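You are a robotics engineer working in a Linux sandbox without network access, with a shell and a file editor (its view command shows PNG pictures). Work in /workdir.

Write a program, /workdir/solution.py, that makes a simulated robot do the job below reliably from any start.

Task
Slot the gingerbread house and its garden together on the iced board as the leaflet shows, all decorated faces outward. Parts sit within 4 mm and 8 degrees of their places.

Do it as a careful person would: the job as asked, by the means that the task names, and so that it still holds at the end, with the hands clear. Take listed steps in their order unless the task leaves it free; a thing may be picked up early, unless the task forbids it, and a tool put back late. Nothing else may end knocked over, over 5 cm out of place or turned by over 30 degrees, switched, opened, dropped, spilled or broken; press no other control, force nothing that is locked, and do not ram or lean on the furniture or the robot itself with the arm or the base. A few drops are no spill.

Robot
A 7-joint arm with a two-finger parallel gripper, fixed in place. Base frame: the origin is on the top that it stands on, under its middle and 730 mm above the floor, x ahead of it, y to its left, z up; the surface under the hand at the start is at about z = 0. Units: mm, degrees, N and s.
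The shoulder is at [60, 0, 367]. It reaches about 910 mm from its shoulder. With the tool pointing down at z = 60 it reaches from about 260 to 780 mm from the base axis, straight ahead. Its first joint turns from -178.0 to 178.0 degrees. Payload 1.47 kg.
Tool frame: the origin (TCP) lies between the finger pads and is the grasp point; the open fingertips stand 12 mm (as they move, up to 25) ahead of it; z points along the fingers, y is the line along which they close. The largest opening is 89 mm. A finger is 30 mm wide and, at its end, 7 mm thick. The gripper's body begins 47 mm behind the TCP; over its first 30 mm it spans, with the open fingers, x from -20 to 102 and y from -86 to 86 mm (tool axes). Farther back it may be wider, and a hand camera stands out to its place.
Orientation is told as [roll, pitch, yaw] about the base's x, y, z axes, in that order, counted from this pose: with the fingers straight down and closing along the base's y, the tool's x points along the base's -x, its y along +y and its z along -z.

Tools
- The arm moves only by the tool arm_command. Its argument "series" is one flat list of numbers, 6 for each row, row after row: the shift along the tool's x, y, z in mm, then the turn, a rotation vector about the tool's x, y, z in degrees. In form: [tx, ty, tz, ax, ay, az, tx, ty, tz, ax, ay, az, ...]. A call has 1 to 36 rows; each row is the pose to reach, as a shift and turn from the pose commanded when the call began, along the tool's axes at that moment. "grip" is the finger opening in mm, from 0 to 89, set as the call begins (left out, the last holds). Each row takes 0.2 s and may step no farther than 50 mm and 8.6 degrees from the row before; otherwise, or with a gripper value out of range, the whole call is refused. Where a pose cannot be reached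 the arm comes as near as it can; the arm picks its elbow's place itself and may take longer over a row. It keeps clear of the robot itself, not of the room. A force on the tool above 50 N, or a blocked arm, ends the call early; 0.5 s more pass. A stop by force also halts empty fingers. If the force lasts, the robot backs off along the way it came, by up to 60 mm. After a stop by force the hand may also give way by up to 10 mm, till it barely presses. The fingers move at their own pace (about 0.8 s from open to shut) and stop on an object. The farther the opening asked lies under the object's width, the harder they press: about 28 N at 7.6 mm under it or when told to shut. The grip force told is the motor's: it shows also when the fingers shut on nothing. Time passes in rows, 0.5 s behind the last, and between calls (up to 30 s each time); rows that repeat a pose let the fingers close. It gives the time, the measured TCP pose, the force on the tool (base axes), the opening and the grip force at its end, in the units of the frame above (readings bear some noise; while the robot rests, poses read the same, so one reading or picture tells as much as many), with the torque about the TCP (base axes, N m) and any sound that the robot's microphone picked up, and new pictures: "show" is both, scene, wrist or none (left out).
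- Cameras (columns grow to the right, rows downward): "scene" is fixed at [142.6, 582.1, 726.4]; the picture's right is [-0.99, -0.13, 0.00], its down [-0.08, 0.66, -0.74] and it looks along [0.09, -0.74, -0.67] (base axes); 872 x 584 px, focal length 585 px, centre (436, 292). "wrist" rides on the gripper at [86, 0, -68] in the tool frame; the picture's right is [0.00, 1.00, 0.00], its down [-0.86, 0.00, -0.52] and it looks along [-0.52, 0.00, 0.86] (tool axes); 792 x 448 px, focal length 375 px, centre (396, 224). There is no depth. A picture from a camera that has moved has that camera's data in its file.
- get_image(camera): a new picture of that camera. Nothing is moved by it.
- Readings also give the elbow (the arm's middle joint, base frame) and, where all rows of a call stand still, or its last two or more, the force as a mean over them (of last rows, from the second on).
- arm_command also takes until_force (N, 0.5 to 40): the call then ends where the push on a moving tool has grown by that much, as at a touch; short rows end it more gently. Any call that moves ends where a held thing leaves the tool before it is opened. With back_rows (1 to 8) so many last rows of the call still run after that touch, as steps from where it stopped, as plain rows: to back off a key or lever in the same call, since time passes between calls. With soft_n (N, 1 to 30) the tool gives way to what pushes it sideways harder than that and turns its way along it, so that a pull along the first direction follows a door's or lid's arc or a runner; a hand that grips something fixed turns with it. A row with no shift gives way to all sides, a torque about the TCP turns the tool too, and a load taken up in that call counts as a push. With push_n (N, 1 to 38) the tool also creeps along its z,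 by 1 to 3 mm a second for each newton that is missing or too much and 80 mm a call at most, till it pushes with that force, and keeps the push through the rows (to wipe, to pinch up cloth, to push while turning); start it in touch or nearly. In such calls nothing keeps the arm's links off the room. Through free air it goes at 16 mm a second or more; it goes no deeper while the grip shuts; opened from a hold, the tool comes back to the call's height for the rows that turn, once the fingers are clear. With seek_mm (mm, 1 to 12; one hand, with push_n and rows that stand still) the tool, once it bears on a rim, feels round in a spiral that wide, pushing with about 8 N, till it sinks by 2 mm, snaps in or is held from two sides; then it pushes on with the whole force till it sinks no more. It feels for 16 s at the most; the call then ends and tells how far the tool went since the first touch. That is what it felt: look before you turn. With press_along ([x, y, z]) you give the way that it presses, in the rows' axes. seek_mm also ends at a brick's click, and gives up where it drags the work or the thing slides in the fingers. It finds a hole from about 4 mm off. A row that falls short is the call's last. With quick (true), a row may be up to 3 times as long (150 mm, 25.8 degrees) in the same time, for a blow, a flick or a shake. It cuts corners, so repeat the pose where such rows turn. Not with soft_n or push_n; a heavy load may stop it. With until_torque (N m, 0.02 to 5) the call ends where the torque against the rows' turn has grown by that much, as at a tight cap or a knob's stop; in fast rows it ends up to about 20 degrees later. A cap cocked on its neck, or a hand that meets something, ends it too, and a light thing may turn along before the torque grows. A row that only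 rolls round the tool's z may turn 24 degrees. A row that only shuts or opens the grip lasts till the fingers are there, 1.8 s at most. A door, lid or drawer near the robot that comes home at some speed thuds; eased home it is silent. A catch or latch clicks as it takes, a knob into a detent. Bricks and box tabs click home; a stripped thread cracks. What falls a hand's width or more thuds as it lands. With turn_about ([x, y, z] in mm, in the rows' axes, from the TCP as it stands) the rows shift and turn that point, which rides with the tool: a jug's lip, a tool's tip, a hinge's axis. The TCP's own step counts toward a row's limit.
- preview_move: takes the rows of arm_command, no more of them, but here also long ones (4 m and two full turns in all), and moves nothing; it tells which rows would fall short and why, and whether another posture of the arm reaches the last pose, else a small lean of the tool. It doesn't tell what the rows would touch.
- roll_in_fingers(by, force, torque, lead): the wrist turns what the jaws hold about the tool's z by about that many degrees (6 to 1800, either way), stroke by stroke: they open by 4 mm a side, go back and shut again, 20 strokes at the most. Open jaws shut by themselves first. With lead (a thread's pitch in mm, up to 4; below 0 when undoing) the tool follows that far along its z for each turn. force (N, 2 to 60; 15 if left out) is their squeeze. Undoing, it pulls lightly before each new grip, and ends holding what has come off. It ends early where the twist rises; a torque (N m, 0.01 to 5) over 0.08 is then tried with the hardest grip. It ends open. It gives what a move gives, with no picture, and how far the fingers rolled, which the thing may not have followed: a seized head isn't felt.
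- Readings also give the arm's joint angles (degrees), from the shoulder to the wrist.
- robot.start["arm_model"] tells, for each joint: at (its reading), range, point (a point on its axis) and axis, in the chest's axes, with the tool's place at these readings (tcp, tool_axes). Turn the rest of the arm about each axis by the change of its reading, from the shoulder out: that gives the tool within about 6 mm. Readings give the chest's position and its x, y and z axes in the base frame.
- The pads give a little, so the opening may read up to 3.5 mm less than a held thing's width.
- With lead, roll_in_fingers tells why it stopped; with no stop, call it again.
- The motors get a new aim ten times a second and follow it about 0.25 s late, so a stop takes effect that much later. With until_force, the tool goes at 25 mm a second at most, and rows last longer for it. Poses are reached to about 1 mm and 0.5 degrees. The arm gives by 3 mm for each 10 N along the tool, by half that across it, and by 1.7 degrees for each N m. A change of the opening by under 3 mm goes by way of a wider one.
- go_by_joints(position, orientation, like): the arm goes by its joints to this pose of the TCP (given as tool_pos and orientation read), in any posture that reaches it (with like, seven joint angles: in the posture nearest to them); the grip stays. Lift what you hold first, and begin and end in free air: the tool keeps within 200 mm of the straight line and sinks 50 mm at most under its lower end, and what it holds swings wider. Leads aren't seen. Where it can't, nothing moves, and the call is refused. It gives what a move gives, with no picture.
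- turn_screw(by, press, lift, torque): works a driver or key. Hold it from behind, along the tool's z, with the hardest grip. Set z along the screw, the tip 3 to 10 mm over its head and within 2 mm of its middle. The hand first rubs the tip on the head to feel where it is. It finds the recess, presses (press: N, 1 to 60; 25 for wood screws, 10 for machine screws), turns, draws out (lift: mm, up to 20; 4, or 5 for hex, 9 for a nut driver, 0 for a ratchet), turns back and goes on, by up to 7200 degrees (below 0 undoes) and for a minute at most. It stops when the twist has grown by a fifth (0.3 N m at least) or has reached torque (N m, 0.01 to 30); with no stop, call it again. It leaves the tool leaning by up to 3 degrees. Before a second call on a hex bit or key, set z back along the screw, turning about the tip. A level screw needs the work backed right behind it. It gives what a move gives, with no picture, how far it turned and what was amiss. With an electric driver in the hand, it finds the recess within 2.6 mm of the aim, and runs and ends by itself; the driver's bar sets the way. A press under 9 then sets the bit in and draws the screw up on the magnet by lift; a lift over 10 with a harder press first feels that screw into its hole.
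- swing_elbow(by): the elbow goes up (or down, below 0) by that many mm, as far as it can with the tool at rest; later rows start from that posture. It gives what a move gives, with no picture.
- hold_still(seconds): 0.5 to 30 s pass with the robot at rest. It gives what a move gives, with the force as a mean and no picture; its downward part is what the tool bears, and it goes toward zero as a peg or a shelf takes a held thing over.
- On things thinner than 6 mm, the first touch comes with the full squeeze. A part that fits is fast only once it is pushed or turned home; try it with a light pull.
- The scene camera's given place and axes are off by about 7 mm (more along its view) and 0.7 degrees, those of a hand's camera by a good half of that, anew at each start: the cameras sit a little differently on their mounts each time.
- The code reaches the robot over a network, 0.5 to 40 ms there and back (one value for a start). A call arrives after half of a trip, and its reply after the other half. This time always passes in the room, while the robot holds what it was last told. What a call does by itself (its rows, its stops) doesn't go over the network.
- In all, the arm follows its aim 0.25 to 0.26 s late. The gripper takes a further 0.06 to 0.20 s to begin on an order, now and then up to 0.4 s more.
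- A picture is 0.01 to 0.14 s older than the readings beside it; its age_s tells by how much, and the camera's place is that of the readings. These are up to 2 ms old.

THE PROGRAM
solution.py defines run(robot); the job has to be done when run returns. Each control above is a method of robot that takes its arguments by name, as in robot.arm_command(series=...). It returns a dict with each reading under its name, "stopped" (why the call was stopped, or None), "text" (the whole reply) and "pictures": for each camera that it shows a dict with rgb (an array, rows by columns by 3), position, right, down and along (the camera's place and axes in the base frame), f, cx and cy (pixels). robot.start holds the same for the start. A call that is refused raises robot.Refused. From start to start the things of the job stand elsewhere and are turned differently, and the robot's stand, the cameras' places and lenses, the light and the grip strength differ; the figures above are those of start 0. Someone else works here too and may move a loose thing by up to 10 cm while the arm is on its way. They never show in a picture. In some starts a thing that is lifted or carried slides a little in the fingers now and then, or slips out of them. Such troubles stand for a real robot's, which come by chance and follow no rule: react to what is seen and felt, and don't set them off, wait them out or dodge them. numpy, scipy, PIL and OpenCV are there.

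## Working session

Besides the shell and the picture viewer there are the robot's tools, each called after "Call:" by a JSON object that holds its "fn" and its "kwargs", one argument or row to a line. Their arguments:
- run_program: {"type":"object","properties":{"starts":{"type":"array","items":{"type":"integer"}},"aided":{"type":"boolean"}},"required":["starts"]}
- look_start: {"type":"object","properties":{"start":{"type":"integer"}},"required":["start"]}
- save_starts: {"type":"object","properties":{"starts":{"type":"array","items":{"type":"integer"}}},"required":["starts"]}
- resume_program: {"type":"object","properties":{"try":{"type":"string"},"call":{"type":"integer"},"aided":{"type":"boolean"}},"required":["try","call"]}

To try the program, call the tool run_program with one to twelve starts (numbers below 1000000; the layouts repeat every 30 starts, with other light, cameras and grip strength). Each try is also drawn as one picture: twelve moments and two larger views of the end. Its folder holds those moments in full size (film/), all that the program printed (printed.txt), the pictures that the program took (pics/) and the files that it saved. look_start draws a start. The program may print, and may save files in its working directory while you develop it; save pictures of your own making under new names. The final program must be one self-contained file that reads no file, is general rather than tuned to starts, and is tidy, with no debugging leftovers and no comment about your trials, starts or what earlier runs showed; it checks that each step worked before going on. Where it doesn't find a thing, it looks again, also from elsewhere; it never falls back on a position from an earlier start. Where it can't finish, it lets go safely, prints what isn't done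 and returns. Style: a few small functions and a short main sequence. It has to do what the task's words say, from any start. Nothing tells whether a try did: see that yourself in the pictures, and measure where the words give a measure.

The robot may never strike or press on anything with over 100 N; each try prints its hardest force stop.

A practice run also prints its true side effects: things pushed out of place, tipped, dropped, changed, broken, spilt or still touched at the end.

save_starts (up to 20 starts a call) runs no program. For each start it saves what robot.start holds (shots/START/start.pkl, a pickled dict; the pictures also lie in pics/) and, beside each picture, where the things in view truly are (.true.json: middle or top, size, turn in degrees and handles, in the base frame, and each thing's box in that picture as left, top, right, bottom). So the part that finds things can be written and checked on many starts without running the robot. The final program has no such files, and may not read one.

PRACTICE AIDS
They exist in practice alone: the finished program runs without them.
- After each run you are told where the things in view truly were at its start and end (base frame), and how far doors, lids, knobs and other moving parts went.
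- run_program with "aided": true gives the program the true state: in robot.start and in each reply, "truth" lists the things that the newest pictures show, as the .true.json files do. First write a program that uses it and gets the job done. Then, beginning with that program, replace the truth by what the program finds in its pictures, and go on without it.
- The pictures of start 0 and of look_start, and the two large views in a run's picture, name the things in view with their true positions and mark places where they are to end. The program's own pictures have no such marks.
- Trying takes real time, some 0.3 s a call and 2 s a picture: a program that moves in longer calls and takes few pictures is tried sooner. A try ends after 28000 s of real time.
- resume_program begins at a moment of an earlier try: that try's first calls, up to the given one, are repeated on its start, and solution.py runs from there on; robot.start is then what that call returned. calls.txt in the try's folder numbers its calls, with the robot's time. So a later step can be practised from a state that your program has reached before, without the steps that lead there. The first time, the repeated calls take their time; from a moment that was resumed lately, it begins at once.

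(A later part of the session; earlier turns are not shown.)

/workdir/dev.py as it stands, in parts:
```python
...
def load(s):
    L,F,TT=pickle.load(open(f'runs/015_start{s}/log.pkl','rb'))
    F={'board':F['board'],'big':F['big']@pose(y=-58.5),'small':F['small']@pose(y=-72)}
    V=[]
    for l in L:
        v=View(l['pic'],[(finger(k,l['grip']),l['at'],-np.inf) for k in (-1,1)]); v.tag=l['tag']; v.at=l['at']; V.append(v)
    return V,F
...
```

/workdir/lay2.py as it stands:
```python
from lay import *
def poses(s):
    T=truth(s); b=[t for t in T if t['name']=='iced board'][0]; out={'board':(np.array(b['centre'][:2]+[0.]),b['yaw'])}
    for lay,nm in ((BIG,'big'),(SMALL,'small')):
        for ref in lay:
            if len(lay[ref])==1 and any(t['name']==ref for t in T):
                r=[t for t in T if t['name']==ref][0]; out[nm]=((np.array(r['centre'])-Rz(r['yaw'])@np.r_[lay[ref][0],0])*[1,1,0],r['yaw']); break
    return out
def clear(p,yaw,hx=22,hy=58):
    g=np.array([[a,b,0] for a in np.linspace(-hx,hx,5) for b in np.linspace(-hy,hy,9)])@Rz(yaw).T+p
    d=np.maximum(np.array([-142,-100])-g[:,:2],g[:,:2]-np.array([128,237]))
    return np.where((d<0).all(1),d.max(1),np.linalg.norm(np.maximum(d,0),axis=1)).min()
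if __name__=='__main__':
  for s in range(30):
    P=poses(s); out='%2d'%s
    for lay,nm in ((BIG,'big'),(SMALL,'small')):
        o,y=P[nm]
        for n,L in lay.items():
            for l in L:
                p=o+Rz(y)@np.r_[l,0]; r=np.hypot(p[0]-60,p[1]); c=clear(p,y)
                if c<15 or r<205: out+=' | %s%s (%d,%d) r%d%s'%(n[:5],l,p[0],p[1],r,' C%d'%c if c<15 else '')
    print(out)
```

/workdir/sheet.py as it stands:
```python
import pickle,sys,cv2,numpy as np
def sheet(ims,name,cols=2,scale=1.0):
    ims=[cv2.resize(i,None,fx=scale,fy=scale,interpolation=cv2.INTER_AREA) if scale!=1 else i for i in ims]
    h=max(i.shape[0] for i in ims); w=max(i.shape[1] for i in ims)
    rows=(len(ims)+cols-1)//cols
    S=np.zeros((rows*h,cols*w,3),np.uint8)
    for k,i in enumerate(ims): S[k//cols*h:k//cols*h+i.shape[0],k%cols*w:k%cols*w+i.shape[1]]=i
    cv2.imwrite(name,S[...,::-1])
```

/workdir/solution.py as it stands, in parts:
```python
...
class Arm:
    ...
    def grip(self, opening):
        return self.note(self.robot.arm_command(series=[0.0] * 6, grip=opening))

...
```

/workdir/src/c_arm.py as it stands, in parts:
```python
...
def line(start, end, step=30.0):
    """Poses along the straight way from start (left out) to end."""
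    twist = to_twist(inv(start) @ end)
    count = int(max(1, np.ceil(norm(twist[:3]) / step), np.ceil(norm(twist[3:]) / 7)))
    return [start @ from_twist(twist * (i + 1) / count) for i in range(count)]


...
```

View /workdir/v/b1.png

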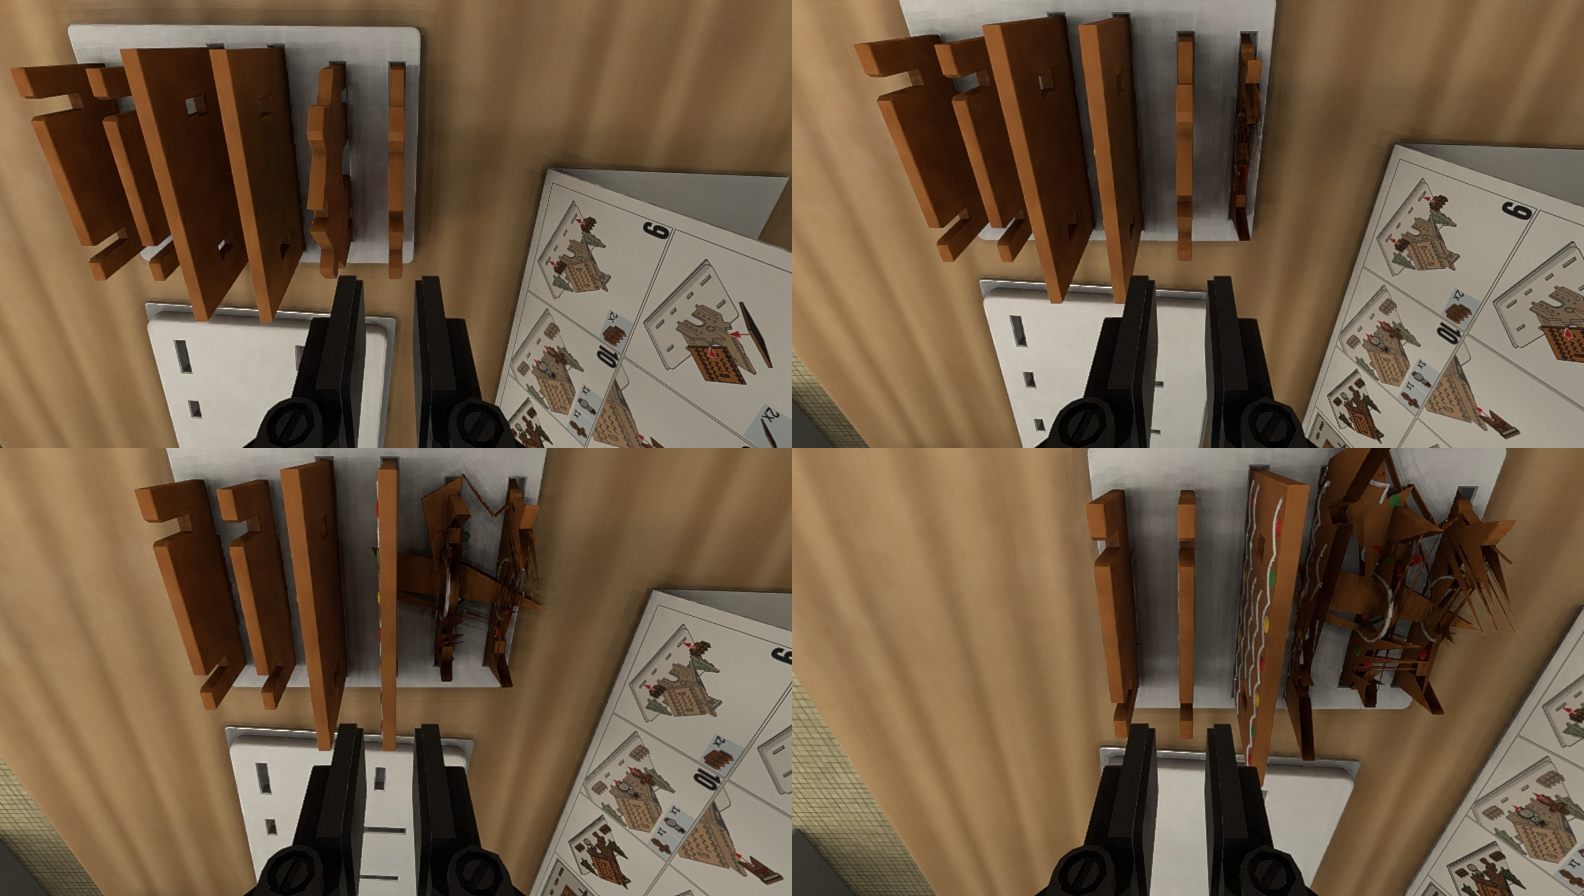

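View /workdir/runs/018_start107/film.png

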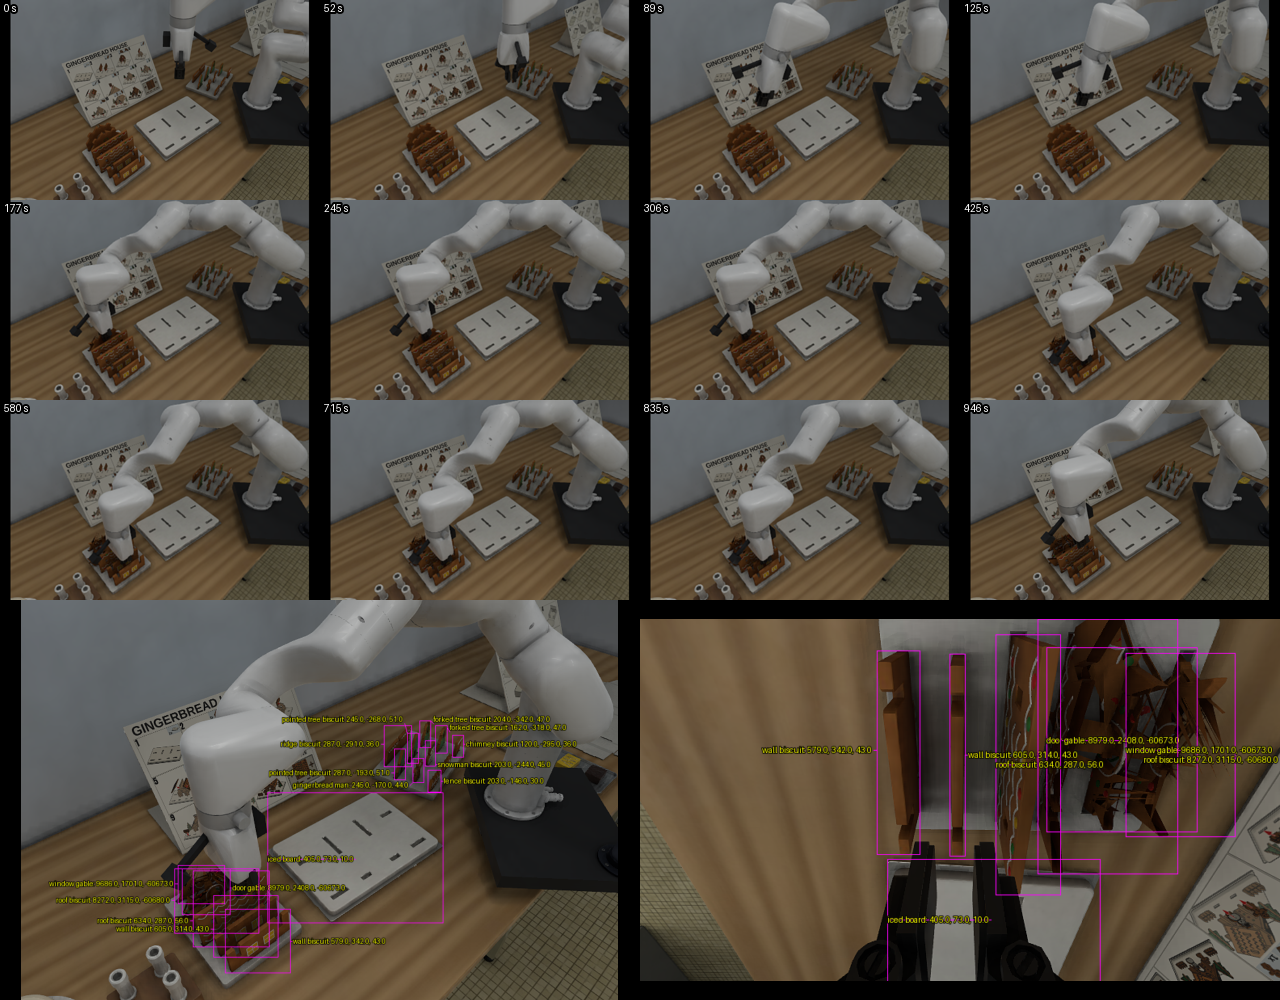

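```bash
cd /workdir && ls runs | tr '\n' ' '; echo; grep -l crash runs/*/log.txt runs/*/printed.txt runs/*/calls.txt 2>/dev/null; for d in runs/01[0-7]*; do echo $d $(ls $d | grep -v -e pics -e film -e calls -e solution | tr '\n' ' ') $(wc -l < $d/printed.txt); done
```

```text
003_start0 004_start0 005_start0 006_start0 007_start0 007_start7 007_start9 008_start17 009_start17 010_start13 010_start17 011_start17 011_start47 012_start107 012_start137 012_start167 012_start17 012_start77 013_start17 014_start17 015_start13 015_start14 015_start16 015_start17 015_start21 015_start26 015_start7 015_start9 016_start13 016_start17 016_start19 016_start26 017_start14 017_start19 017_start26 018_start107 018_start137 018_start14 018_start17 
runs/017_start19/log.txt
runs/017_start26/log.txt
runs/018_start107/log.txt
runs/018_start137/log.txt
runs/018_start17/log.txt
runs/009_start17/printed.txt
runs/010_start13 printed.txt 13
runs/010_start17 printed.txt 13
runs/011_start17 printed.txt 110
runs/011_start47 printed.txt 109
runs/012_start107 grip.pkl printed.txt 0
runs/012_start137 grip.pkl printed.txt 0
runs/012_start167 grip.pkl printed.txt 0
runs/012_start17 grip.pkl printed.txt 0
runs/012_start77 grip.pkl printed.txt 0
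runs/013_start17 printed.txt 43
runs/014_start17 printed.txt 23
runs/015_start13 printed.txt 19
runs/015_start14 log.pkl printed.txt 1
runs/015_start16 log.pkl printed.txt 1
runs/015_start17 log.pkl printed.txt 1
runs/015_start21 log.pkl printed.txt 1
runs/015_start26 log.pkl printed.txt 1
runs/015_start7 log.pkl printed.txt 1
runs/015_start9 printed.txt 19
runs/016_start13 log.txt looks.pkl printed.txt 2
runs/016_start17 log.txt looks.pkl printed.txt 2
runs/016_start19 log.txt looks.pkl printed.txt 2
runs/016_start26 log.txt looks.pkl printed.txt 2
runs/017_start14 log.txt looks.pkl printed.txt 1
runs/017_start19 log.txt looks.pkl printed.txt 1
runs/017_start26 log.txt looks.pkl printed.txt 1
```

```bash
cd /workdir && grep -B6 -A2 crash runs/017_start19/log.txt runs/017_start26/log.txt -h | cut -c1-130; grep -h "pinch\|room" runs/017_start14/log.txt | cut -c8-60 | tr '\n' ';' | cut -c1-2500; echo; sed -n '/^def run/,$p' runs/012_start17/solution.py | head -50; python3 -c "
import pickle
D=pickle.load(open('runs/012_start107/grip.pkl','rb')); print(len(D), D[:3])"
```

```text
   3.4 #0   SHORT clock: 3.4 tool_pos: [319.5, -187.3, 406.8] orientation: [0.1, 12.6, 44.3] contact_force: [0.6, 0.7, 0.3] ft_tor
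  58.7 #9 survey [-0.38 -1.68 -2.00 0.29 0.14 0.12] [0.94 0.87 0.91]
  70.0 #10   sight large rack 0.85 [0.48 0.02 -0.06]
  80.7 #10   STOP stopped in row 1: the held thing left the tool; the commanded pose is now the measured one
 151.7 #10 GRIP right roof 8.00 7.2:3.5>10.6>10.1 7.2:1.7>20.4>20.1 8.2:0.1>17.8>21.5 7.2:2.3>20.8>21.4 7.2:3.0>21.0>21.3 8.2:0.1>
 159.8 #11   sight large rack 0.86 [-0.13 -0.43 0.01]
 170.5 #11   HEARD heard: crash
 171.5 #11 GRIP left roof 8.50 7.2:3.8>22.3>21.8 BROKE 8.5
 180.2 #12   sight large rack 0.72 [-0.21 0.30 -0.02]
 191.2 #12   HEARD heard: crash
 192.2 #12 GRIP window gable 8.60 7.2:1.6>20.9>20.5 BROKE 8.6
--
  58.0 #9 survey [-1.65 1.64 2.75 -0.28 0.13 0.06] [0.96 0.93 0.90]
  69.4 #10   sight large rack 0.91 [0.33 0.17 -0.00]
  80.8 #10   HEARD heard: crash stopped in row 1: the held thing left the tool; the commanded pose 
  80.8 #10   STOP stopped in row 1: the held thing left the tool; the commanded pose is now the measured one
  81.8 #10 GRIP right roof 4.00 7.2:3.8>0.0>0.0 BROKE 4.0

def run(robot):
    a=Arm(robot); T=robot.start['truth']
    big=fit(T,BIG,'door gable')
    a.jgo([520,250,300],pitched(225),[30,0,0,120,0,60,-15])
    D=[]
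    r=robot.arm_command(series=[0.]*18,grip=0); D.append(('shut',0,0,0,r['grip_width'],r['grip_force'],0,False))
    rng=np.random.default_rng(0)
    def trial(name,pre,ask):
        r0=robot.arm_command(series=[0.]*6,grip=pre)
        r=robot.arm_command(series=[0.]*6,grip=ask)
        crash='crash' in r['text'] or 'crash' in r0['text']
        D.append((name,pre,ask,r0['grip_width'],r['grip_width'],r['grip_force'],r['clock']-r0['clock'],crash,r['contact_force']))
        return crash
    for i in range(24): trial('air',14.,[5.5,6.,6.5,7.][i%4])
    todo=[float(round(x,1)) for x in np.arange(4.6,8.3,.2) for _ in range(10)]
    rng.shuffle(todo)
    for name,rack,lay,k,dx,top,depth in [('wall biscuit',big,BIG,1,0,78,18),('roof biscuit',big,BIG,1,0,106,20),('door gable',big,BIG,0,0,120,32),('window gable',big,BIG,0,0,120,32),('roof biscuit',big,BIG,0,0,106,20),('wall biscuit',big,BIG,0,0,78,18)]:
        o,yaw=rack; x,y=lay[name][k]
        p=o+Rz(yaw)@[x+dx,y,top-depth+25]
        az=np.degrees(np.arctan2(p[1],p[0]-60))
        ty=min((yaw,yaw+180),key=lambda v:abs((v-az)%360-180)); R=pitched(ty)
        a.go(p*[1,1,0]+[0,0,170],R,grip=18); a.go(p+[0,0,25],R,step=20); a.fine(p+[0,0,25],R,.8); a.go(p,R,step=10); a.fine(p,R,.8)
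        while todo:
            if trial(name+str(k),14.,todo.pop()): break
        robot.arm_command(series=[0.]*6,grip=18); a.go(p*[1,1,0]+[0,0,170],R)
        if not todo: break
    pickle.dump(D,open('grip.pkl','wb'))
215 [('shut', 0, 0, 0, 0.0, 22.5, 0, False), ('air', 14.0, 5.5, 14.1, 6.0, 0.1, 0.8999999999999995, False, [-0.1, 0.2, 0.4]), ('air', 14.0, 6.0, 14.0, 5.9, 0.0, 1.1999999999999993, False, [-0.1, 0.4, -0.1])]
```

```bash
cd /workdir && python3 -c "
import pickle,numpy as np
for s in (17,47+30,107,137,167):
    D=pickle.load(open(f'runs/012_start{s}/grip.pkl','rb')); sh=D[0][5]
    print(s,sh,[(d[0],d[2],d[5]) for d in D if d[7]], {d[0] for d in D})
    for a in np.arange(4.6,7.9,.2):
        print('  %.1f'%a,' '.join('%3d'%(100*d[5]/sh) for d in D if d[0] not in('air','shut') and abs(d[2]-a)<.01))
"
```

```text
17 18.5 [] {'air', 'shut', 'wall biscuit1'}
  4.6  42  45  41  48  95  99  95  47  42  96
  4.8  38  96  94  47  97  98  38  98  96  43
  5.0  43  92  40  97  97  96  95  36  98  44
  5.2  34  38  98  35  36  94  40  93  97  95
  5.4  28  29  25  36  36  24  35  32  94  21
  5.6  36  29  27  36  37  32  30  25  24  22
  5.8  29  91  22  26  23  18  96  29  22  29
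  6.0  22  32  27  96  28  94  92  22  94  27
  6.2  26  31  27  94  25  22  28  22  11  25
  6.4  91  91  28  21  16  21  24  24  28  20
  6.6  91  94  25  21  91  88  23  22  21  11
  6.8  24  91  91  23  91  92  24  16  91  20
  7.0   7  91  15  17   6  90   9   2   4  15
  7.2   7   5   4  13   0  14  15   0   7   5
  7.4   0  14  16   3   3   3   3   5   2   4
  7.6   4   2  11   0   4  13   3   7  15  11
  7.8   3   0   0   0  10   9   0   0   2   0
77 22.9 [('wall biscuit1', 8.2, 0.1), ('roof biscuit1', 4.8, 0.0), ('door gable0', 5.2, 8.8), ('window gable0', 4.8, 11.0)] {'air', 'roof biscuit0', 'shut', 'roof biscuit1', 'door gable0', 'wall biscuit1', 'window gable0'}
  4.6  45   0   0   0   0   0   0   0   0   0
  4.8   0  48   0   0   0   0   0   0   0   0
  5.0  93   0   0   0   0   0   0   0   0   0
  5.2  94  96  38   0   0   0   0   0   0   0
  5.4  37   0   0   0   0   0   0   0   0   0
  5.6  36  95  37   0   0   0   1   0   0   0
  5.8  34   0   0   0   0   0   0   0   0   0
  6.0  21  28  26  90   0   0   0   0   0   0
  6.2   0   0   0   0   0   0   0   0   0   0
  6.4  14   0   0   0   0   0   0   0   0   0
  6.6  26   0   0   0   0   0   0   0   0   0
  6.8  91  11   0   0   0   0   0   0   0   0
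  7.0   6   5  23   0   0   0   0   0   0   0
  7.2   0   0   0   0   0   0   0   0   0   0
  7.4   0   0   0   0   0   0   0   0   0   0
  7.6   0   0   0   0   0   0   0   0   0   0
  7.8   3   0   0   0   0   0   0   0   0   0
107 22.5 [('wall biscuit1', 5.0, 0.2), ('roof biscuit1', 4.8, 0.0), ('door gable0', 5.8, 7.2), ('window gable0', 5.8, 21.9), ('roof biscuit0', 4.6, 13.3)] {'air', 'roof biscuit0', 'shut', 'roof biscuit1', 'door gable0', 'wall biscuit0', 'wall biscuit1', 'window gable0'}
  4.6  98  59  99  99 102  94 100 100 100 101
  4.8  60   0  94  94  94  90  99  93  96  95
  5.0   0  97  63  60  99 100  92  95  43  92
  5.2  40  46  95  38  92  97  96  96  40  96
  5.4  47  51  94  92  94  96  92  93  94  97
  5.6  38  98  34  50  95  92  92  35  98  94
  5.8  81  38  37  36  32  97  97  94  96  92
  6.0  23  96  94  96  93  92  96  24  97  91
  6.2  24  91  92  95  25  91  94  96  94  27
  6.4  96  22  17  20  27  24  22  27  92  21
  6.6  93  24  21  24  19  17  90  20  92  13
  6.8  22  96  19  22  92  16  19  16  15  20
  7.0   4   2  20  96  99  15  18   4   5  89
  7.2   9   2  15  15  15   5  17   6  15  16
  7.4   1   4   5   6  17  13  18  16   4   8
  7.6   9   0   0   0   4   3   0   9   0   0
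  7.8   0   1   2   0   0   0  13  14   0   0
137 22.4 [('wall biscuit1', 5.0, 0.0), ('roof biscuit1', 5.0, 0.0), ('door gable0', 5.2, 7.3), ('window gable0', 4.8, 22.6), ('roof biscuit0', 6.8, 21.1)] {'air', 'roof biscuit0', 'shut', 'roof biscuit1', 'door gable0', 'wall biscuit0', 'wall biscuit1', 'window gable0'}
  4.6  48  49  48  45  51  50  46  46  44  39
  4.8  98  37  47  48  49 100  96  98  94  43
  5.0   0 100   0  46 100  48  47  37  46  95
  5.2  27  37  95  39  99  32  45  95  28  93
  5.4  30  25  25  25  96  36  34  29  95  40
  5.6  22  37  29  27  25  24  25  22  27  20
  5.8  23  27  22  26  24  23  26  29  22  30
  6.0  21  33  23  22  22  26  17  21  15  22
  6.2  25  27  25  26  23  20  12  24  18  26
  6.4  18  22  27  21  25  22  18  26  28  20
  6.6  26  26  28  25  25  29  22  18  22  91
  6.8  10  95  94  89  16  18  90  91  15  21
  7.0   4  90  16   8   5  21  14   6   3   7
  7.2   0   0   3   0   0  14   3   2   0   5
  7.4   9   0   8  17   8   4   4   8  19   0
  7.6   1   1   0  13   5   4  15  13  16  10
  7.8  10   7   0   0   2   2   0   8   0   0
167 22.8 [('wall biscuit1', 5.0, 0.9), ('roof biscuit1', 6.0, 0.0), ('door gable0', 5.6, 9.0)] {'air', 'shut', 'roof biscuit1', 'door gable0', 'wall biscuit1', 'window gable0'}
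  4.6  97  79  80  80  77  83  79  79  81  79
  4.8  46  81  80  80  79  80  80  79  82  82
  5.0   3  82  81  79  84  79  79  77  81  80
  5.2  39  47  79  82  79  79  78  79  79  78
  5.4  78  81  79  78  83  80  79  78  81  78
  5.6  93  39  82  79  79  79  78  83  78  78
  5.8  34  79  81  80  81  78  81  80  81  80
  6.0  25   0  26  23  81  79  80  80  78  77
  6.2  80  79  82  80  79  80  80  80  79  83
  6.4  90  80  77  78  78  82  83  80  80  78
  6.6  25  82  79  79  80  79  82  79  78  80
  6.8  90  23  79  80  81  80  79  78  78  81
  7.0  14  14  78  78  81  81  79  80  80  78
  7.2  80  79  79  80  82  79  80  81  78  80
  7.4  79  80  83  78  81  78  82  82  80  81
  7.6  79  79  82  79  79  81  78  82  81  81
  7.8   0   0  79  80  81  78  79  79  79  78
```

```bash
cd /workdir && grep -n "BIG *=" -A3 runs/012_start17/solution.py | head; python3 -c "
import pickle,numpy as np,itertools
for s in (77,107,137,167):
    D=pickle.load(open(f'runs/012_start{s}/grip.pkl','rb')); sh=D[0][5]
    for n,g in itertools.groupby(D[25:],key=lambda d:d[0]):
        g=list(g); print(s,n,len(g),'plateaus',sum(d[5]>.85*sh for d in g),'last',g[-1][2],g[-1][4],g[-1][5],g[-1][7],'meanF',np.round(np.mean([d[8] for d in g],0),1))
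"; python3 -c "
import pickle
for s in (107,137,17):
  D=pickle.load(open(f'/workdir/runs/018_start{s}/grip.pkl','rb'))
  for i,d in enumerate(D):
    if d['crash']: print(s,i,{k:(round(v,2) if isinstance(v,float) else v) for k,v in d.items()})
"
```

```text
42:BIG={'window gable':[(0,39)],'door gable':[(0,0)],'roof biscuit':[(0,-39),(0,-78)],'wall biscuit':[(0,-117),(0,-156)]}
43-SMALL={'ridge biscuit':[(0,0)],'pointed tree biscuit':[(-85,-48),(0,-48)],'forked tree biscuit':[(85,-48),(85,-96)],'gingerbread man':[(-85,-96)],'snowman biscuit':[(0,-96)],'fence biscuit':[(0,-144),(-85,-144)],'chimney biscuit':[(85,-144)]}
44-def fit(T,lay,ref):
45-    r=[t for t in T if t['name']==ref][0]; o=np.array(r['centre'][:2]); yaw=r['yaw']
77 wall biscuit1 3 plateaus 1 last 8.2 9.0 0.1 True meanF [ 0.2 -0.2  0. ]
77 roof biscuit1 22 plateaus 4 last 4.8 3.5 0.0 True meanF [ 0.1 -0.1 -0. ]
77 door gable0 4 plateaus 1 last 5.2 8.9 8.8 True meanF [-0.2 -0.1  0. ]
77 window gable0 1 plateaus 0 last 4.8 8.0 11.0 True meanF [-2.8  2.1  1. ]
77 roof biscuit0 160 plateaus 0 last 6.4 7.3 0.1 False meanF [-0.   0.   0.1]
107 wall biscuit1 5 plateaus 1 last 5.0 4.1 0.2 True meanF [ 0.   0.1 -0.4]
107 roof biscuit1 25 plateaus 8 last 4.8 3.9 0.0 True meanF [-0.  0.  0.]
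107 door gable0 20 plateaus 4 last 5.8 7.8 7.2 True meanF [-0.2 -0.1 -0. ]
107 window gable0 5 plateaus 1 last 5.8 8.1 21.9 True meanF [ 0.  -0.1  0.3]
107 roof biscuit0 2 plateaus 0 last 4.6 7.8 13.3 True meanF [ 0.4 -0.2  0.3]
107 wall biscuit0 133 plateaus 59 last 6.4 8.1 4.9 False meanF [-0.1 -0.   0.2]
137 wall biscuit1 5 plateaus 0 last 5.0 4.2 0.0 True meanF [-0.2  0.  -0.4]
137 roof biscuit1 41 plateaus 5 last 5.0 0.4 0.0 True meanF [ 0.1 -0.   0.1]
137 door gable0 54 plateaus 3 last 5.2 7.9 7.3 True meanF [-0.   0.   0.1]
137 window gable0 3 plateaus 1 last 4.8 7.9 22.6 True meanF [-0.5  0.2 -0.2]
137 roof biscuit0 13 plateaus 1 last 6.8 8.0 21.1 True meanF [-0.1  0.3 -0.1]
137 wall biscuit0 74 plateaus 11 last 6.4 8.0 4.7 False meanF [-0.1 -0.1 -0.1]
167 wall biscuit1 5 plateaus 1 last 5.0 0.6 0.9 True meanF [ 0.5 -0.5  0. ]
167 roof biscuit1 11 plateaus 3 last 6.0 6.1 0.0 True meanF [-0.1  0.2 -0.1]
167 door gable0 10 plateaus 0 last 5.6 9.1 9.0 True meanF [ 0.  -0.   0.2]
167 window gable0 164 plateaus 0 last 6.4 39.0 18.0 False meanF [-0.4  0.4  0.5]
107 41 {'name': 'window gable', 'pre': 8.68, 'ask': 4.78, 'w0': 14.8, 'f0': 0.0, 'w': 8.4, 'f': 21.6, 'dt': 0.7, 't0': 163.4, 'crash': True, 'shut': 21.5}
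107 111 {'name': 'door gable', 'pre': 20.95, 'ask': 4.97, 'w0': 20.9, 'f0': 0.0, 'w': 7.5, 'f': 9.6, 'dt': 1.6, 't0': 368.0, 'crash': True, 'shut': 21.5}
107 112 {'name': 'right roof', 'pre': 10.11, 'ask': 6.14, 'w0': 9.8, 'f0': 0.1, 'w': 6.8, 'f': 0.1, 'dt': 1.8, 't0': 386.4, 'crash': True, 'shut': 21.5}
107 113 {'name': 'left roof', 'pre': 25.44, 'ask': 4.6, 'w0': 24.9, 'f0': 0.0, 'w': 7.7, 'f': 22.5, 'dt': 1.7, 't0': 405.5, 'crash': True, 'shut': 21.5}
137 69 {'name': 'window gable', 'pre': 9.12, 'ask': 4.77, 'w0': 8.2, 'f0': 0.0, 'w': 8.2, 'f': 10.0, 'dt': 1.2, 't0': 224.1, 'crash': True, 'shut': 22.5}
137 110 {'name': 'door gable', 'pre': 12.55, 'ask': 5.07, 'w0': 12.9, 'f0': 0.1, 'w': 7.4, 'f': 6.9, 'dt': 1.5, 't0': 332.5, 'crash': True, 'shut': 22.5}
137 120 {'name': 'right roof', 'pre': 8.95, 'ask': 5.05, 'w0': 9.6, 'f0': 0.1, 'w': 0.0, 'f': 0.1, 'dt': 1.3, 't0': 371.9, 'crash': True, 'shut': 22.5}
137 133 {'name': 'left roof', 'pre': 21.19, 'ask': 4.72, 'w0': 21.1, 'f0': 0.1, 'w': 8.1, 'f': 21.8, 'dt': 1.2, 't0': 417.2, 'crash': True, 'shut': 22.5}
17 40 {'name': 'window gable', 'pre': 10.02, 'ask': 6.32, 'w0': 10.6, 'f0': 0.1, 'w': 8.2, 'f': 17.5, 'dt': 1.1, 't0': 159.8, 'crash': True, 'shut': 18.5}
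```

```bash
cd /workdir && cat > g3.py <<'E'
import pickle, numpy as np, cv2
rows=[]
for s in (14,17,137,107):
    D=pickle.load(open(f'runs/018_start{s}/grip.pkl','rb'))
    im=np.full((330,1600,3),255,np.uint8)
    X=lambda a:int(20+(a-4)/10*1000) if a<14 else int(1020+(a-14)/16*570)
    for a in range(4,31): cv2.line(im,(X(a),0),(X(a),330),(220,220,220))
    cv2.line(im,(0,165),(1600,165),(200,200,200))
    for i,d in enumerate(D):
        prev=D[i-1]['f']/d['shut']
        cv2.circle(im,(X(d['pre']),int(165-(d['w0']-d['pre'])*90)),2,(0,0,255) if prev>.85 else (0,0,0) if prev>.1 else (255,0,0),-1)
        if d['f']<.4: cv2.circle(im,(X(d['ask']),int(165-(d['w']-d['ask'])*90)),2,(0,150,0),-1)
    rows.append(im)
cv2.imwrite('v/g3.png',np.vstack(rows))
E
python3 g3.py
```

```text
(no output)
```

View /workdir/v/g3.png

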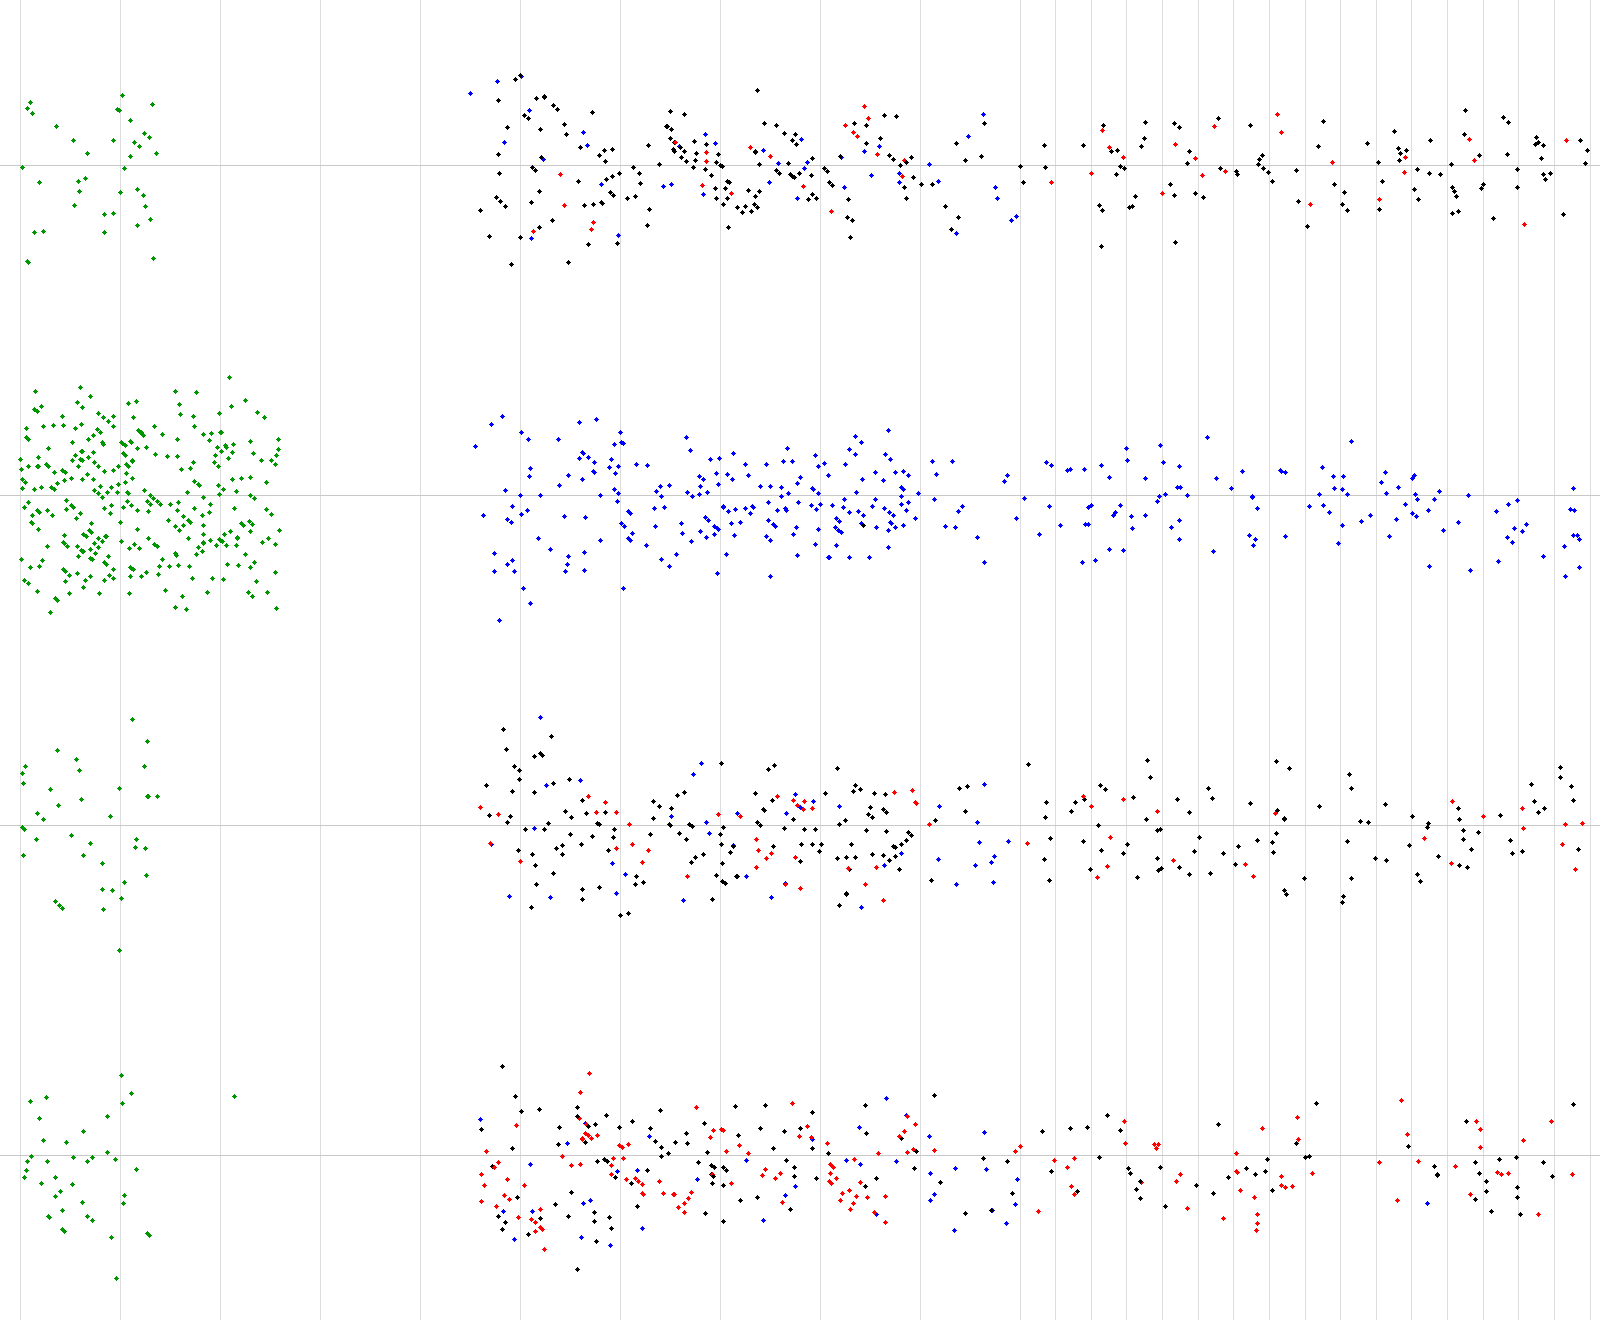

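```bash
cd /workdir && cat > g4.py <<'E'
import pickle,numpy as np,collections
R=[]
for s in (77,107,137,167,17):
    D=pickle.load(open(f'runs/012_start{s}/grip.pkl','rb')); sh=D[0][5]
    for d in D[25:]:
        if (s,d[0]) in ((77,'roof biscuit0'),(167,'window gable0')): continue
        R.append(('012_%d'%s,'wall' if 'wall' in d[0] else 'roof' if 'roof' in d[0] else 'gable',d[1],d[2],d[5]/sh,d[7]))
for s in (14,137,107):
    for d in pickle.load(open(f'runs/018_start{s}/grip.pkl','rb'))[40:]:
        R.append(('018_%d'%s,d['name'].split()[1],d['pre'],d['ask'],d['f']/d['shut'],d['crash']))
edges=np.arange(3.9,7.4,.2)
print(' '*14,' '.join('%5.1f'%(e+.1) for e in edges[:-1]))
for key in sorted({r[:2] for r in R},key=lambda k:k[::-1]):
    out=[]
    for a,b in zip(edges,edges[1:]):
        S=[r for r in R if r[:2]==key and a<=r[3]<b]
        out.append('%2d/%-2d'%(sum(r[4]>.85 or r[5] for r in S),len(S)) if S else '  .  ')
    print('%-8s%-6s'%key,' '.join(out))
for key in (('018_107','gable'),('018_137','gable'),('018_137','roof'),('012_137','roof'),('012_107','roof')):
    print(key,' '.join('%.1f:%d%s'%(r[3],100*r[4],'X'*r[5]) for r in sorted((r for r in R if r[:2]==key and r[3]<7.1),key=lambda r:r[3])))
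E
python3 g4.py
```

```text
                 4.0   4.2   4.4   4.6   4.8   5.0   5.2   5.4   5.6   5.8   6.0   6.2   6.4   6.6   6.8   7.0   7.2
012_107 gable    .     .     .     .     .    1/3    .    1/2   0/1   2/5    .    0/1   0/1   0/2    .    2/2   0/2 
012_137 gable    .     .     .    0/5   1/4   1/6   2/3   1/4   0/4   0/3   0/2   0/4   0/1   0/4    .    0/2   0/4 
012_167 gable    .     .     .     .    0/1    .    0/1    .    1/1    .    0/2    .     .    0/1   0/1    .     .  
012_77  gable    .     .     .     .    1/1    .    1/1   0/1   1/2    .     .     .     .     .     .     .     .  
018_107 gable   0/4   0/3   0/8   0/6   1/6   1/7   2/10  1/3   1/5   1/6   1/3   0/6   0/3   0/2    .     .     .  
018_137 gable   0/5   0/6   0/4   0/7   1/7   1/4   1/3   1/5   0/10  0/5   0/4   0/6   0/4   0/1    .     .     .  
018_14  gable   0/11  1/26  0/22  1/25 19/36  9/26  7/23  4/24  0/23  0/21  0/20  0/20  2/15  2/8    .     .     .  
012_107 roof     .     .     .    2/2   1/2    .    1/2   0/1   1/3   0/1   3/4    .     .    1/1   1/2   0/3    .  
012_137 roof     .     .     .    0/3   1/2   2/2   1/3   0/4   0/4   0/5   0/4   0/2   0/1   0/2   2/3   1/5   0/1 
012_167 roof     .     .     .    1/1    .     .     .     .    1/1   0/1   1/2    .     .     .    1/1   0/3    .  
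012_77  roof     .     .     .    0/1   1/1   1/1   1/1    .    0/1   0/1   1/4    .     .    0/1   1/2   0/3    .  
018_107 roof     .     .     .    1/1    .     .     .     .     .     .     .    1/1    .     .     .     .     .  
018_137 roof     .    0/1   1/3   0/1   2/3   1/3   0/1   0/5   0/1   0/1   0/2   0/1    .    0/1    .     .     .  
012_107 wall     .     .     .    8/8   8/8   6/7   5/8   7/7   5/6   4/4   5/6   7/9   2/9   2/7   1/8   1/5   0/8 
012_137 wall     .     .     .    0/2   3/4   2/2   2/4   1/2   0/2   0/2   0/4   0/4   0/8   1/4   3/7   0/3   0/5 
012_167 wall     .     .     .     .     .    1/1   0/1    .     .     .     .     .    1/1    .     .     .     .  
012_17  wall     .     .     .    4/10  6/10  6/10  5/10  1/10  0/10  2/10  4/10  1/10  2/10  4/10  5/10  2/10  0/10
012_77  wall     .     .     .     .     .     .    1/1    .     .     .     .     .    0/1    .     .     .     .  
018_107 wall   12/13 14/15 17/21  8/10 10/12 15/17  9/19 12/16 14/19 15/20  8/21 11/20  2/15  3/8    .     .     .  
018_137 wall    3/8   6/14  6/17  7/16  4/15  6/13  1/12  1/10  7/25  0/21  2/13  6/18  4/16  7/8    .     .     .  
('018_107', 'gable') 4.0:76 4.0:78 4.1:77 4.1:77 4.1:75 4.2:77 4.3:76 4.3:78 4.3:77 4.4:76 4.4:62 4.5:62 4.5:66 4.5:75 4.5:67 4.5:64 4.5:63 4.6:60 4.6:66 4.6:61 4.7:65 4.7:66 4.7:63 4.8:64 4.8:100X 4.8:65 4.9:64 4.9:66 4.9:64 5.0:44X 5.0:68 5.0:65 5.0:51 5.1:61 5.1:61 5.1:50 5.1:102 5.2:52 5.2:52 5.2:49 5.2:105 5.2:51 5.3:54 5.3:53 5.4:52 5.5:51 5.5:105 5.5:52 5.5:53 5.6:52 5.7:38 5.7:105 5.7:101 5.7:76 5.8:38 5.8:40 5.8:37 5.8:37 6.0:39 6.0:35 6.0:103 6.1:22 6.1:39 6.2:28 6.2:25 6.2:28 6.2:27 6.4:26 6.5:29 6.5:25 6.5:25 6.6:27
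('018_137', 'gable') 4.0:49 4.0:62 4.0:49 4.0:48 4.1:54 4.1:60 4.1:50 4.2:47 4.2:55 4.2:52 4.2:49 4.3:51 4.3:48 4.4:44 4.4:48 4.6:48 4.6:40 4.6:51 4.6:48 4.6:39 4.6:52 4.7:50 4.7:52 4.8:36 4.8:48 4.8:44X 4.8:47 4.8:46 4.9:49 5.0:38 5.1:30X 5.1:36 5.1:36 5.1:32 5.2:40 5.3:100 5.3:30 5.3:27 5.4:99 5.5:35 5.5:27 5.5:23 5.6:27 5.6:24 5.6:24 5.6:27 5.6:26 5.6:26 5.7:20 5.7:25 5.7:25 5.7:23 5.7:25 5.8:24 5.8:25 5.8:24 5.9:24 6.0:24 6.1:26 6.1:24 6.1:27 6.1:24 6.2:27 6.2:15 6.2:24 6.3:21 6.3:27 6.4:24 6.4:29 6.5:24 6.5:12
('018_137', 'roof') 4.2:44 4.3:98 4.3:52 4.5:48 4.6:48 4.7:96X 4.7:89 4.8:36 4.9:36 5.1:0X 5.1:34 5.3:36 5.3:34 5.4:28 5.4:37 5.4:37 5.4:28 5.6:35 5.9:24 6.0:27 6.0:26 6.3:29 6.5:26
('012_137', 'roof') 4.6:48 4.6:46 4.6:46 4.8:98 4.8:37 5.0:100 5.0:0X 5.2:37 5.2:95 5.2:45 5.4:30 5.4:25 5.4:25 5.4:29 5.6:22 5.6:37 5.6:29 5.6:27 5.8:23 5.8:27 5.8:22 5.8:26 5.8:29 6.0:21 6.0:33 6.0:23 6.0:22 6.2:25 6.2:20 6.4:22 6.6:26 6.6:26 6.8:10 6.8:95 6.8:94X 7.0:4 7.0:90 7.0:16 7.0:8 7.0:5
('012_107', 'roof') 4.6:98 4.6:59X 4.8:60 4.8:0X 5.2:46 5.2:95 5.4:47 5.6:38 5.6:98 5.6:34 5.8:81 6.0:23 6.0:96 6.0:94 6.0:96 6.6:93 6.8:22 6.8:96 7.0:4 7.0:2 7.0:20
```

```bash
cd /workdir && python3 -c "
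import cv2,numpy as np
a=[cv2.imread(f'runs/018_start17/pics/{n}_wrist.png') for n in ('135','148')]
import glob
f=sorted(glob.glob('runs/018_start17/film/*'))
print(f)
b=[cv2.resize(cv2.imread(x),(792,530)) for x in f[3:5]]
cv2.imwrite('v/b1.png',np.vstack([np.hstack(a),np.hstack(b)]))
"; sed -n '130,150p' runs/018_start17/calls.txt | cut -c1-170
```

```text
['runs/018_start17/film/00_0s.png', 'runs/018_start17/film/01_52s.png', 'runs/018_start17/film/02_79s.png', 'runs/018_start17/film/03_114s.png', 'runs/018_start17/film/04_159s.png', 'runs/018_start17/film/05_197s.png', 'runs/018_start17/film/06_273s.png', 'runs/018_start17/film/07_337s.png', 'runs/018_start17/film/08_461s.png', 'runs/018_start17/film/09_632s.png', 'runs/018_start17/film/10_702s.png', 'runs/018_start17/film/11_803s.png']
130 178.6 s arm_command
131 179.7 s arm_command
132 180.8 s arm_command
133 181.8 s arm_command
134 183.2 s arm_command
135 184.1 s arm_command
136 185.0 s arm_command
137 186.1 s arm_command
138 187.2 s arm_command
139 188.3 s arm_command
140 189.2 s arm_command
141 190.3 s arm_command
142 191.3 s arm_command
143 192.2 s arm_command
144 193.3 s arm_command
145 194.2 s arm_command
146 195.3 s arm_command
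147 196.2 s arm_command
148 197.4 s arm_command
149 198.6 s arm_command
150 199.5 s arm_command
```

View /workdir/v/b1.png

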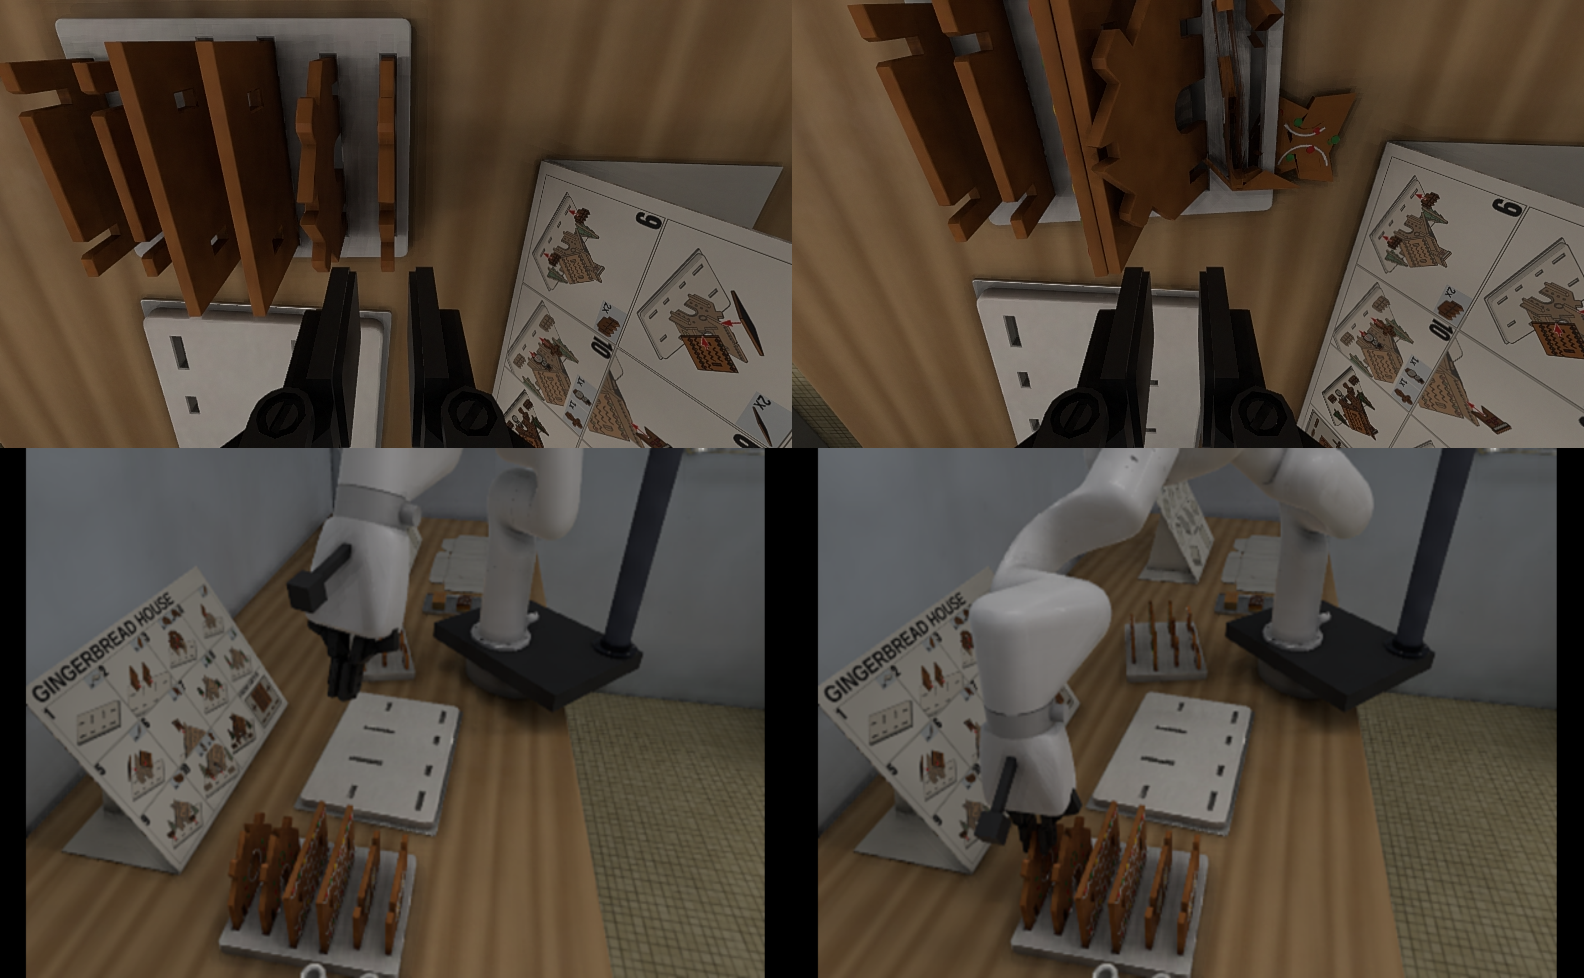

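```bash
cd /workdir && ls shots | head -3; python3 -c "
import json,glob
f=glob.glob('shots/17/pics/*scene.true.json')[0]; T=json.load(open(f))
T=T if isinstance(T,list) else T.get('things',T)
for t in T:
    if 'roof' in t['name'] or 'board' in t['name']: print(t)
print([t['name'] for t in T])
"; cat rd.py dev.py t12.py
```

```text
0
1
10
{'name': 'iced board', 'centre': [405.0, 73.0, 10.0], 'size': [330.0, 235.0, 19.0], 'yaw': -139.0, 'tilt': 0, 'foot_top_z': [0.0, 19.0], 'box': [316, 269, 516, 429]}
{'name': 'roof biscuit', 'centre': [634.0, 286.0, 56.0], 'size': [150.0, 8.0, 100.0], 'yaw': -135.0, 'tilt': 0, 'foot_top_z': [6.0, 106.0], 'box': [342, 393, 388, 558]}
{'name': 'roof biscuit', 'centre': [662.0, 259.0, 56.0], 'size': [150.0, 8.0, 100.0], 'yaw': -135.0, 'tilt': 0, 'foot_top_z': [6.0, 106.0], 'box': [303, 389, 357, 552]}
['iced board', 'ridge biscuit', 'door gable', 'window gable', 'chimney biscuit', 'gingerbread man', 'snowman biscuit', 'wall biscuit', 'roof biscuit', 'forked tree biscuit', 'pointed tree biscuit', 'fence biscuit', 'wall biscuit', 'roof biscuit', 'forked tree biscuit', 'pointed tree biscuit']
exec(open('dev.py').read())
import glob,os
def looks(run):
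    L=pickle.load(open(f'runs/{run}/looks.pkl','rb'))
    for cam in ('wrist','scene'):
        fs=sorted(glob.glob(f'runs/{run}/pics/*_{cam}.png'),key=lambda f:int(os.path.basename(f).split('_')[0]))[1:]
        for l,f in zip([l for l in L if cam in l['pic']],fs): l['pic'][cam]['file']=f
    return [None]+L
def img(l,cam='wrist'): return cv2.imread(l['pic'][cam]['file'])[...,::-1]
def bright(i,g=1.6): return np.clip(i*g,0,255).astype('u1')
import pickle,numpy as np,cv2,time
from sheet import sheet
for f in ('a_model','b_vision','c_arm'): exec(open(f'src/{f}.py').read())
BIGP=[(GABLE,0,97.5,6),(GABLE,0,58.5,6),(ROOF,0,19.5,6),(ROOF,0,-19.5,6),(WALL,0,-58.5,7),(WALL,0,-97.5,7)]
SMALLP=[(RIDGE,0,72,6),(POINTED,-85,24,6),(POINTED,0,24,6),(FORKED,85,24,7),(FORKED,85,-24,7),(MAN,-85,-24,6),(SNOWMAN,0,-24,6),(FENCE,-85,-72,7),(FENCE,0,-72,7),(CHIMNEY,85,-72,6)]
def load(s):
    L,F,TT=pickle.load(open(f'runs/015_start{s}/log.pkl','rb'))
    F={'board':F['board'],'big':F['big']@pose(y=-58.5),'small':F['small']@pose(y=-72)}
    V=[]
    for l in L:
        v=View(l['pic'],[(finger(k,l['grip']),l['at'],-np.inf) for k in (-1,1)]); v.tag=l['tag']; v.at=l['at']; V.append(v)
    return V,F
def overlay(v,image,gain=1.6,k=1):
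    im=cv2.resize(np.clip(v.rgb*gain,0,255).astype('u1'),None,fx=3,fy=3,interpolation=cv2.INTER_CUBIC)
    im=np.roll(im,(-1,-1),(0,1))
    e=(image!=np.roll(image,1,0))|(image!=np.roll(image,1,1))
    im[e]=(0,255,255); return im
exec(open('dev.py').read()); exec(open('src/d_plan.py').read())
from lay2 import poses
np.set_printoptions(precision=0,suppress=True,linewidth=200)
def setup(s):
    P=poses(s); stands,parts=make_kit()
    for st,k,cy in zip(stands,('board','big','small'),(0,-58.5,-72)): st.place=pose(*P[k][0],yaw=P[k][1])@pose(y=cy)
    return stands,parts
if __name__=='__main__':
  for s in range(30):
    stands,parts=setup(s); b=stands[0]; o='%2d'%s
    front=min(apply(b.place,[[-115,-82.4,0],[115,-82.4,0]])[:,0])
    if front<200: b.place=shifted(b.place,[min(46,200-front),0,0])
    for p in parts:
        if p.outline is ROOF:
            p.seat=pose(0,19.5,6,yaw=0 if 'right' in p.name else 180); opts=[(pose(yaw=0 if 'right' in p.name else 180)@g,c) for g,c in side_grasps()]
        else: opts=grasps(p)
        g,seat,room=plan(p,b,[p.goal]+[p.goal@pose(yaw=180)]*p.two_faced,opts,parts)
        o+=' %3d/%-3d'%(room,to_polar(g)[3]); p.stand=b; p.seat=seat
    print(o)
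```

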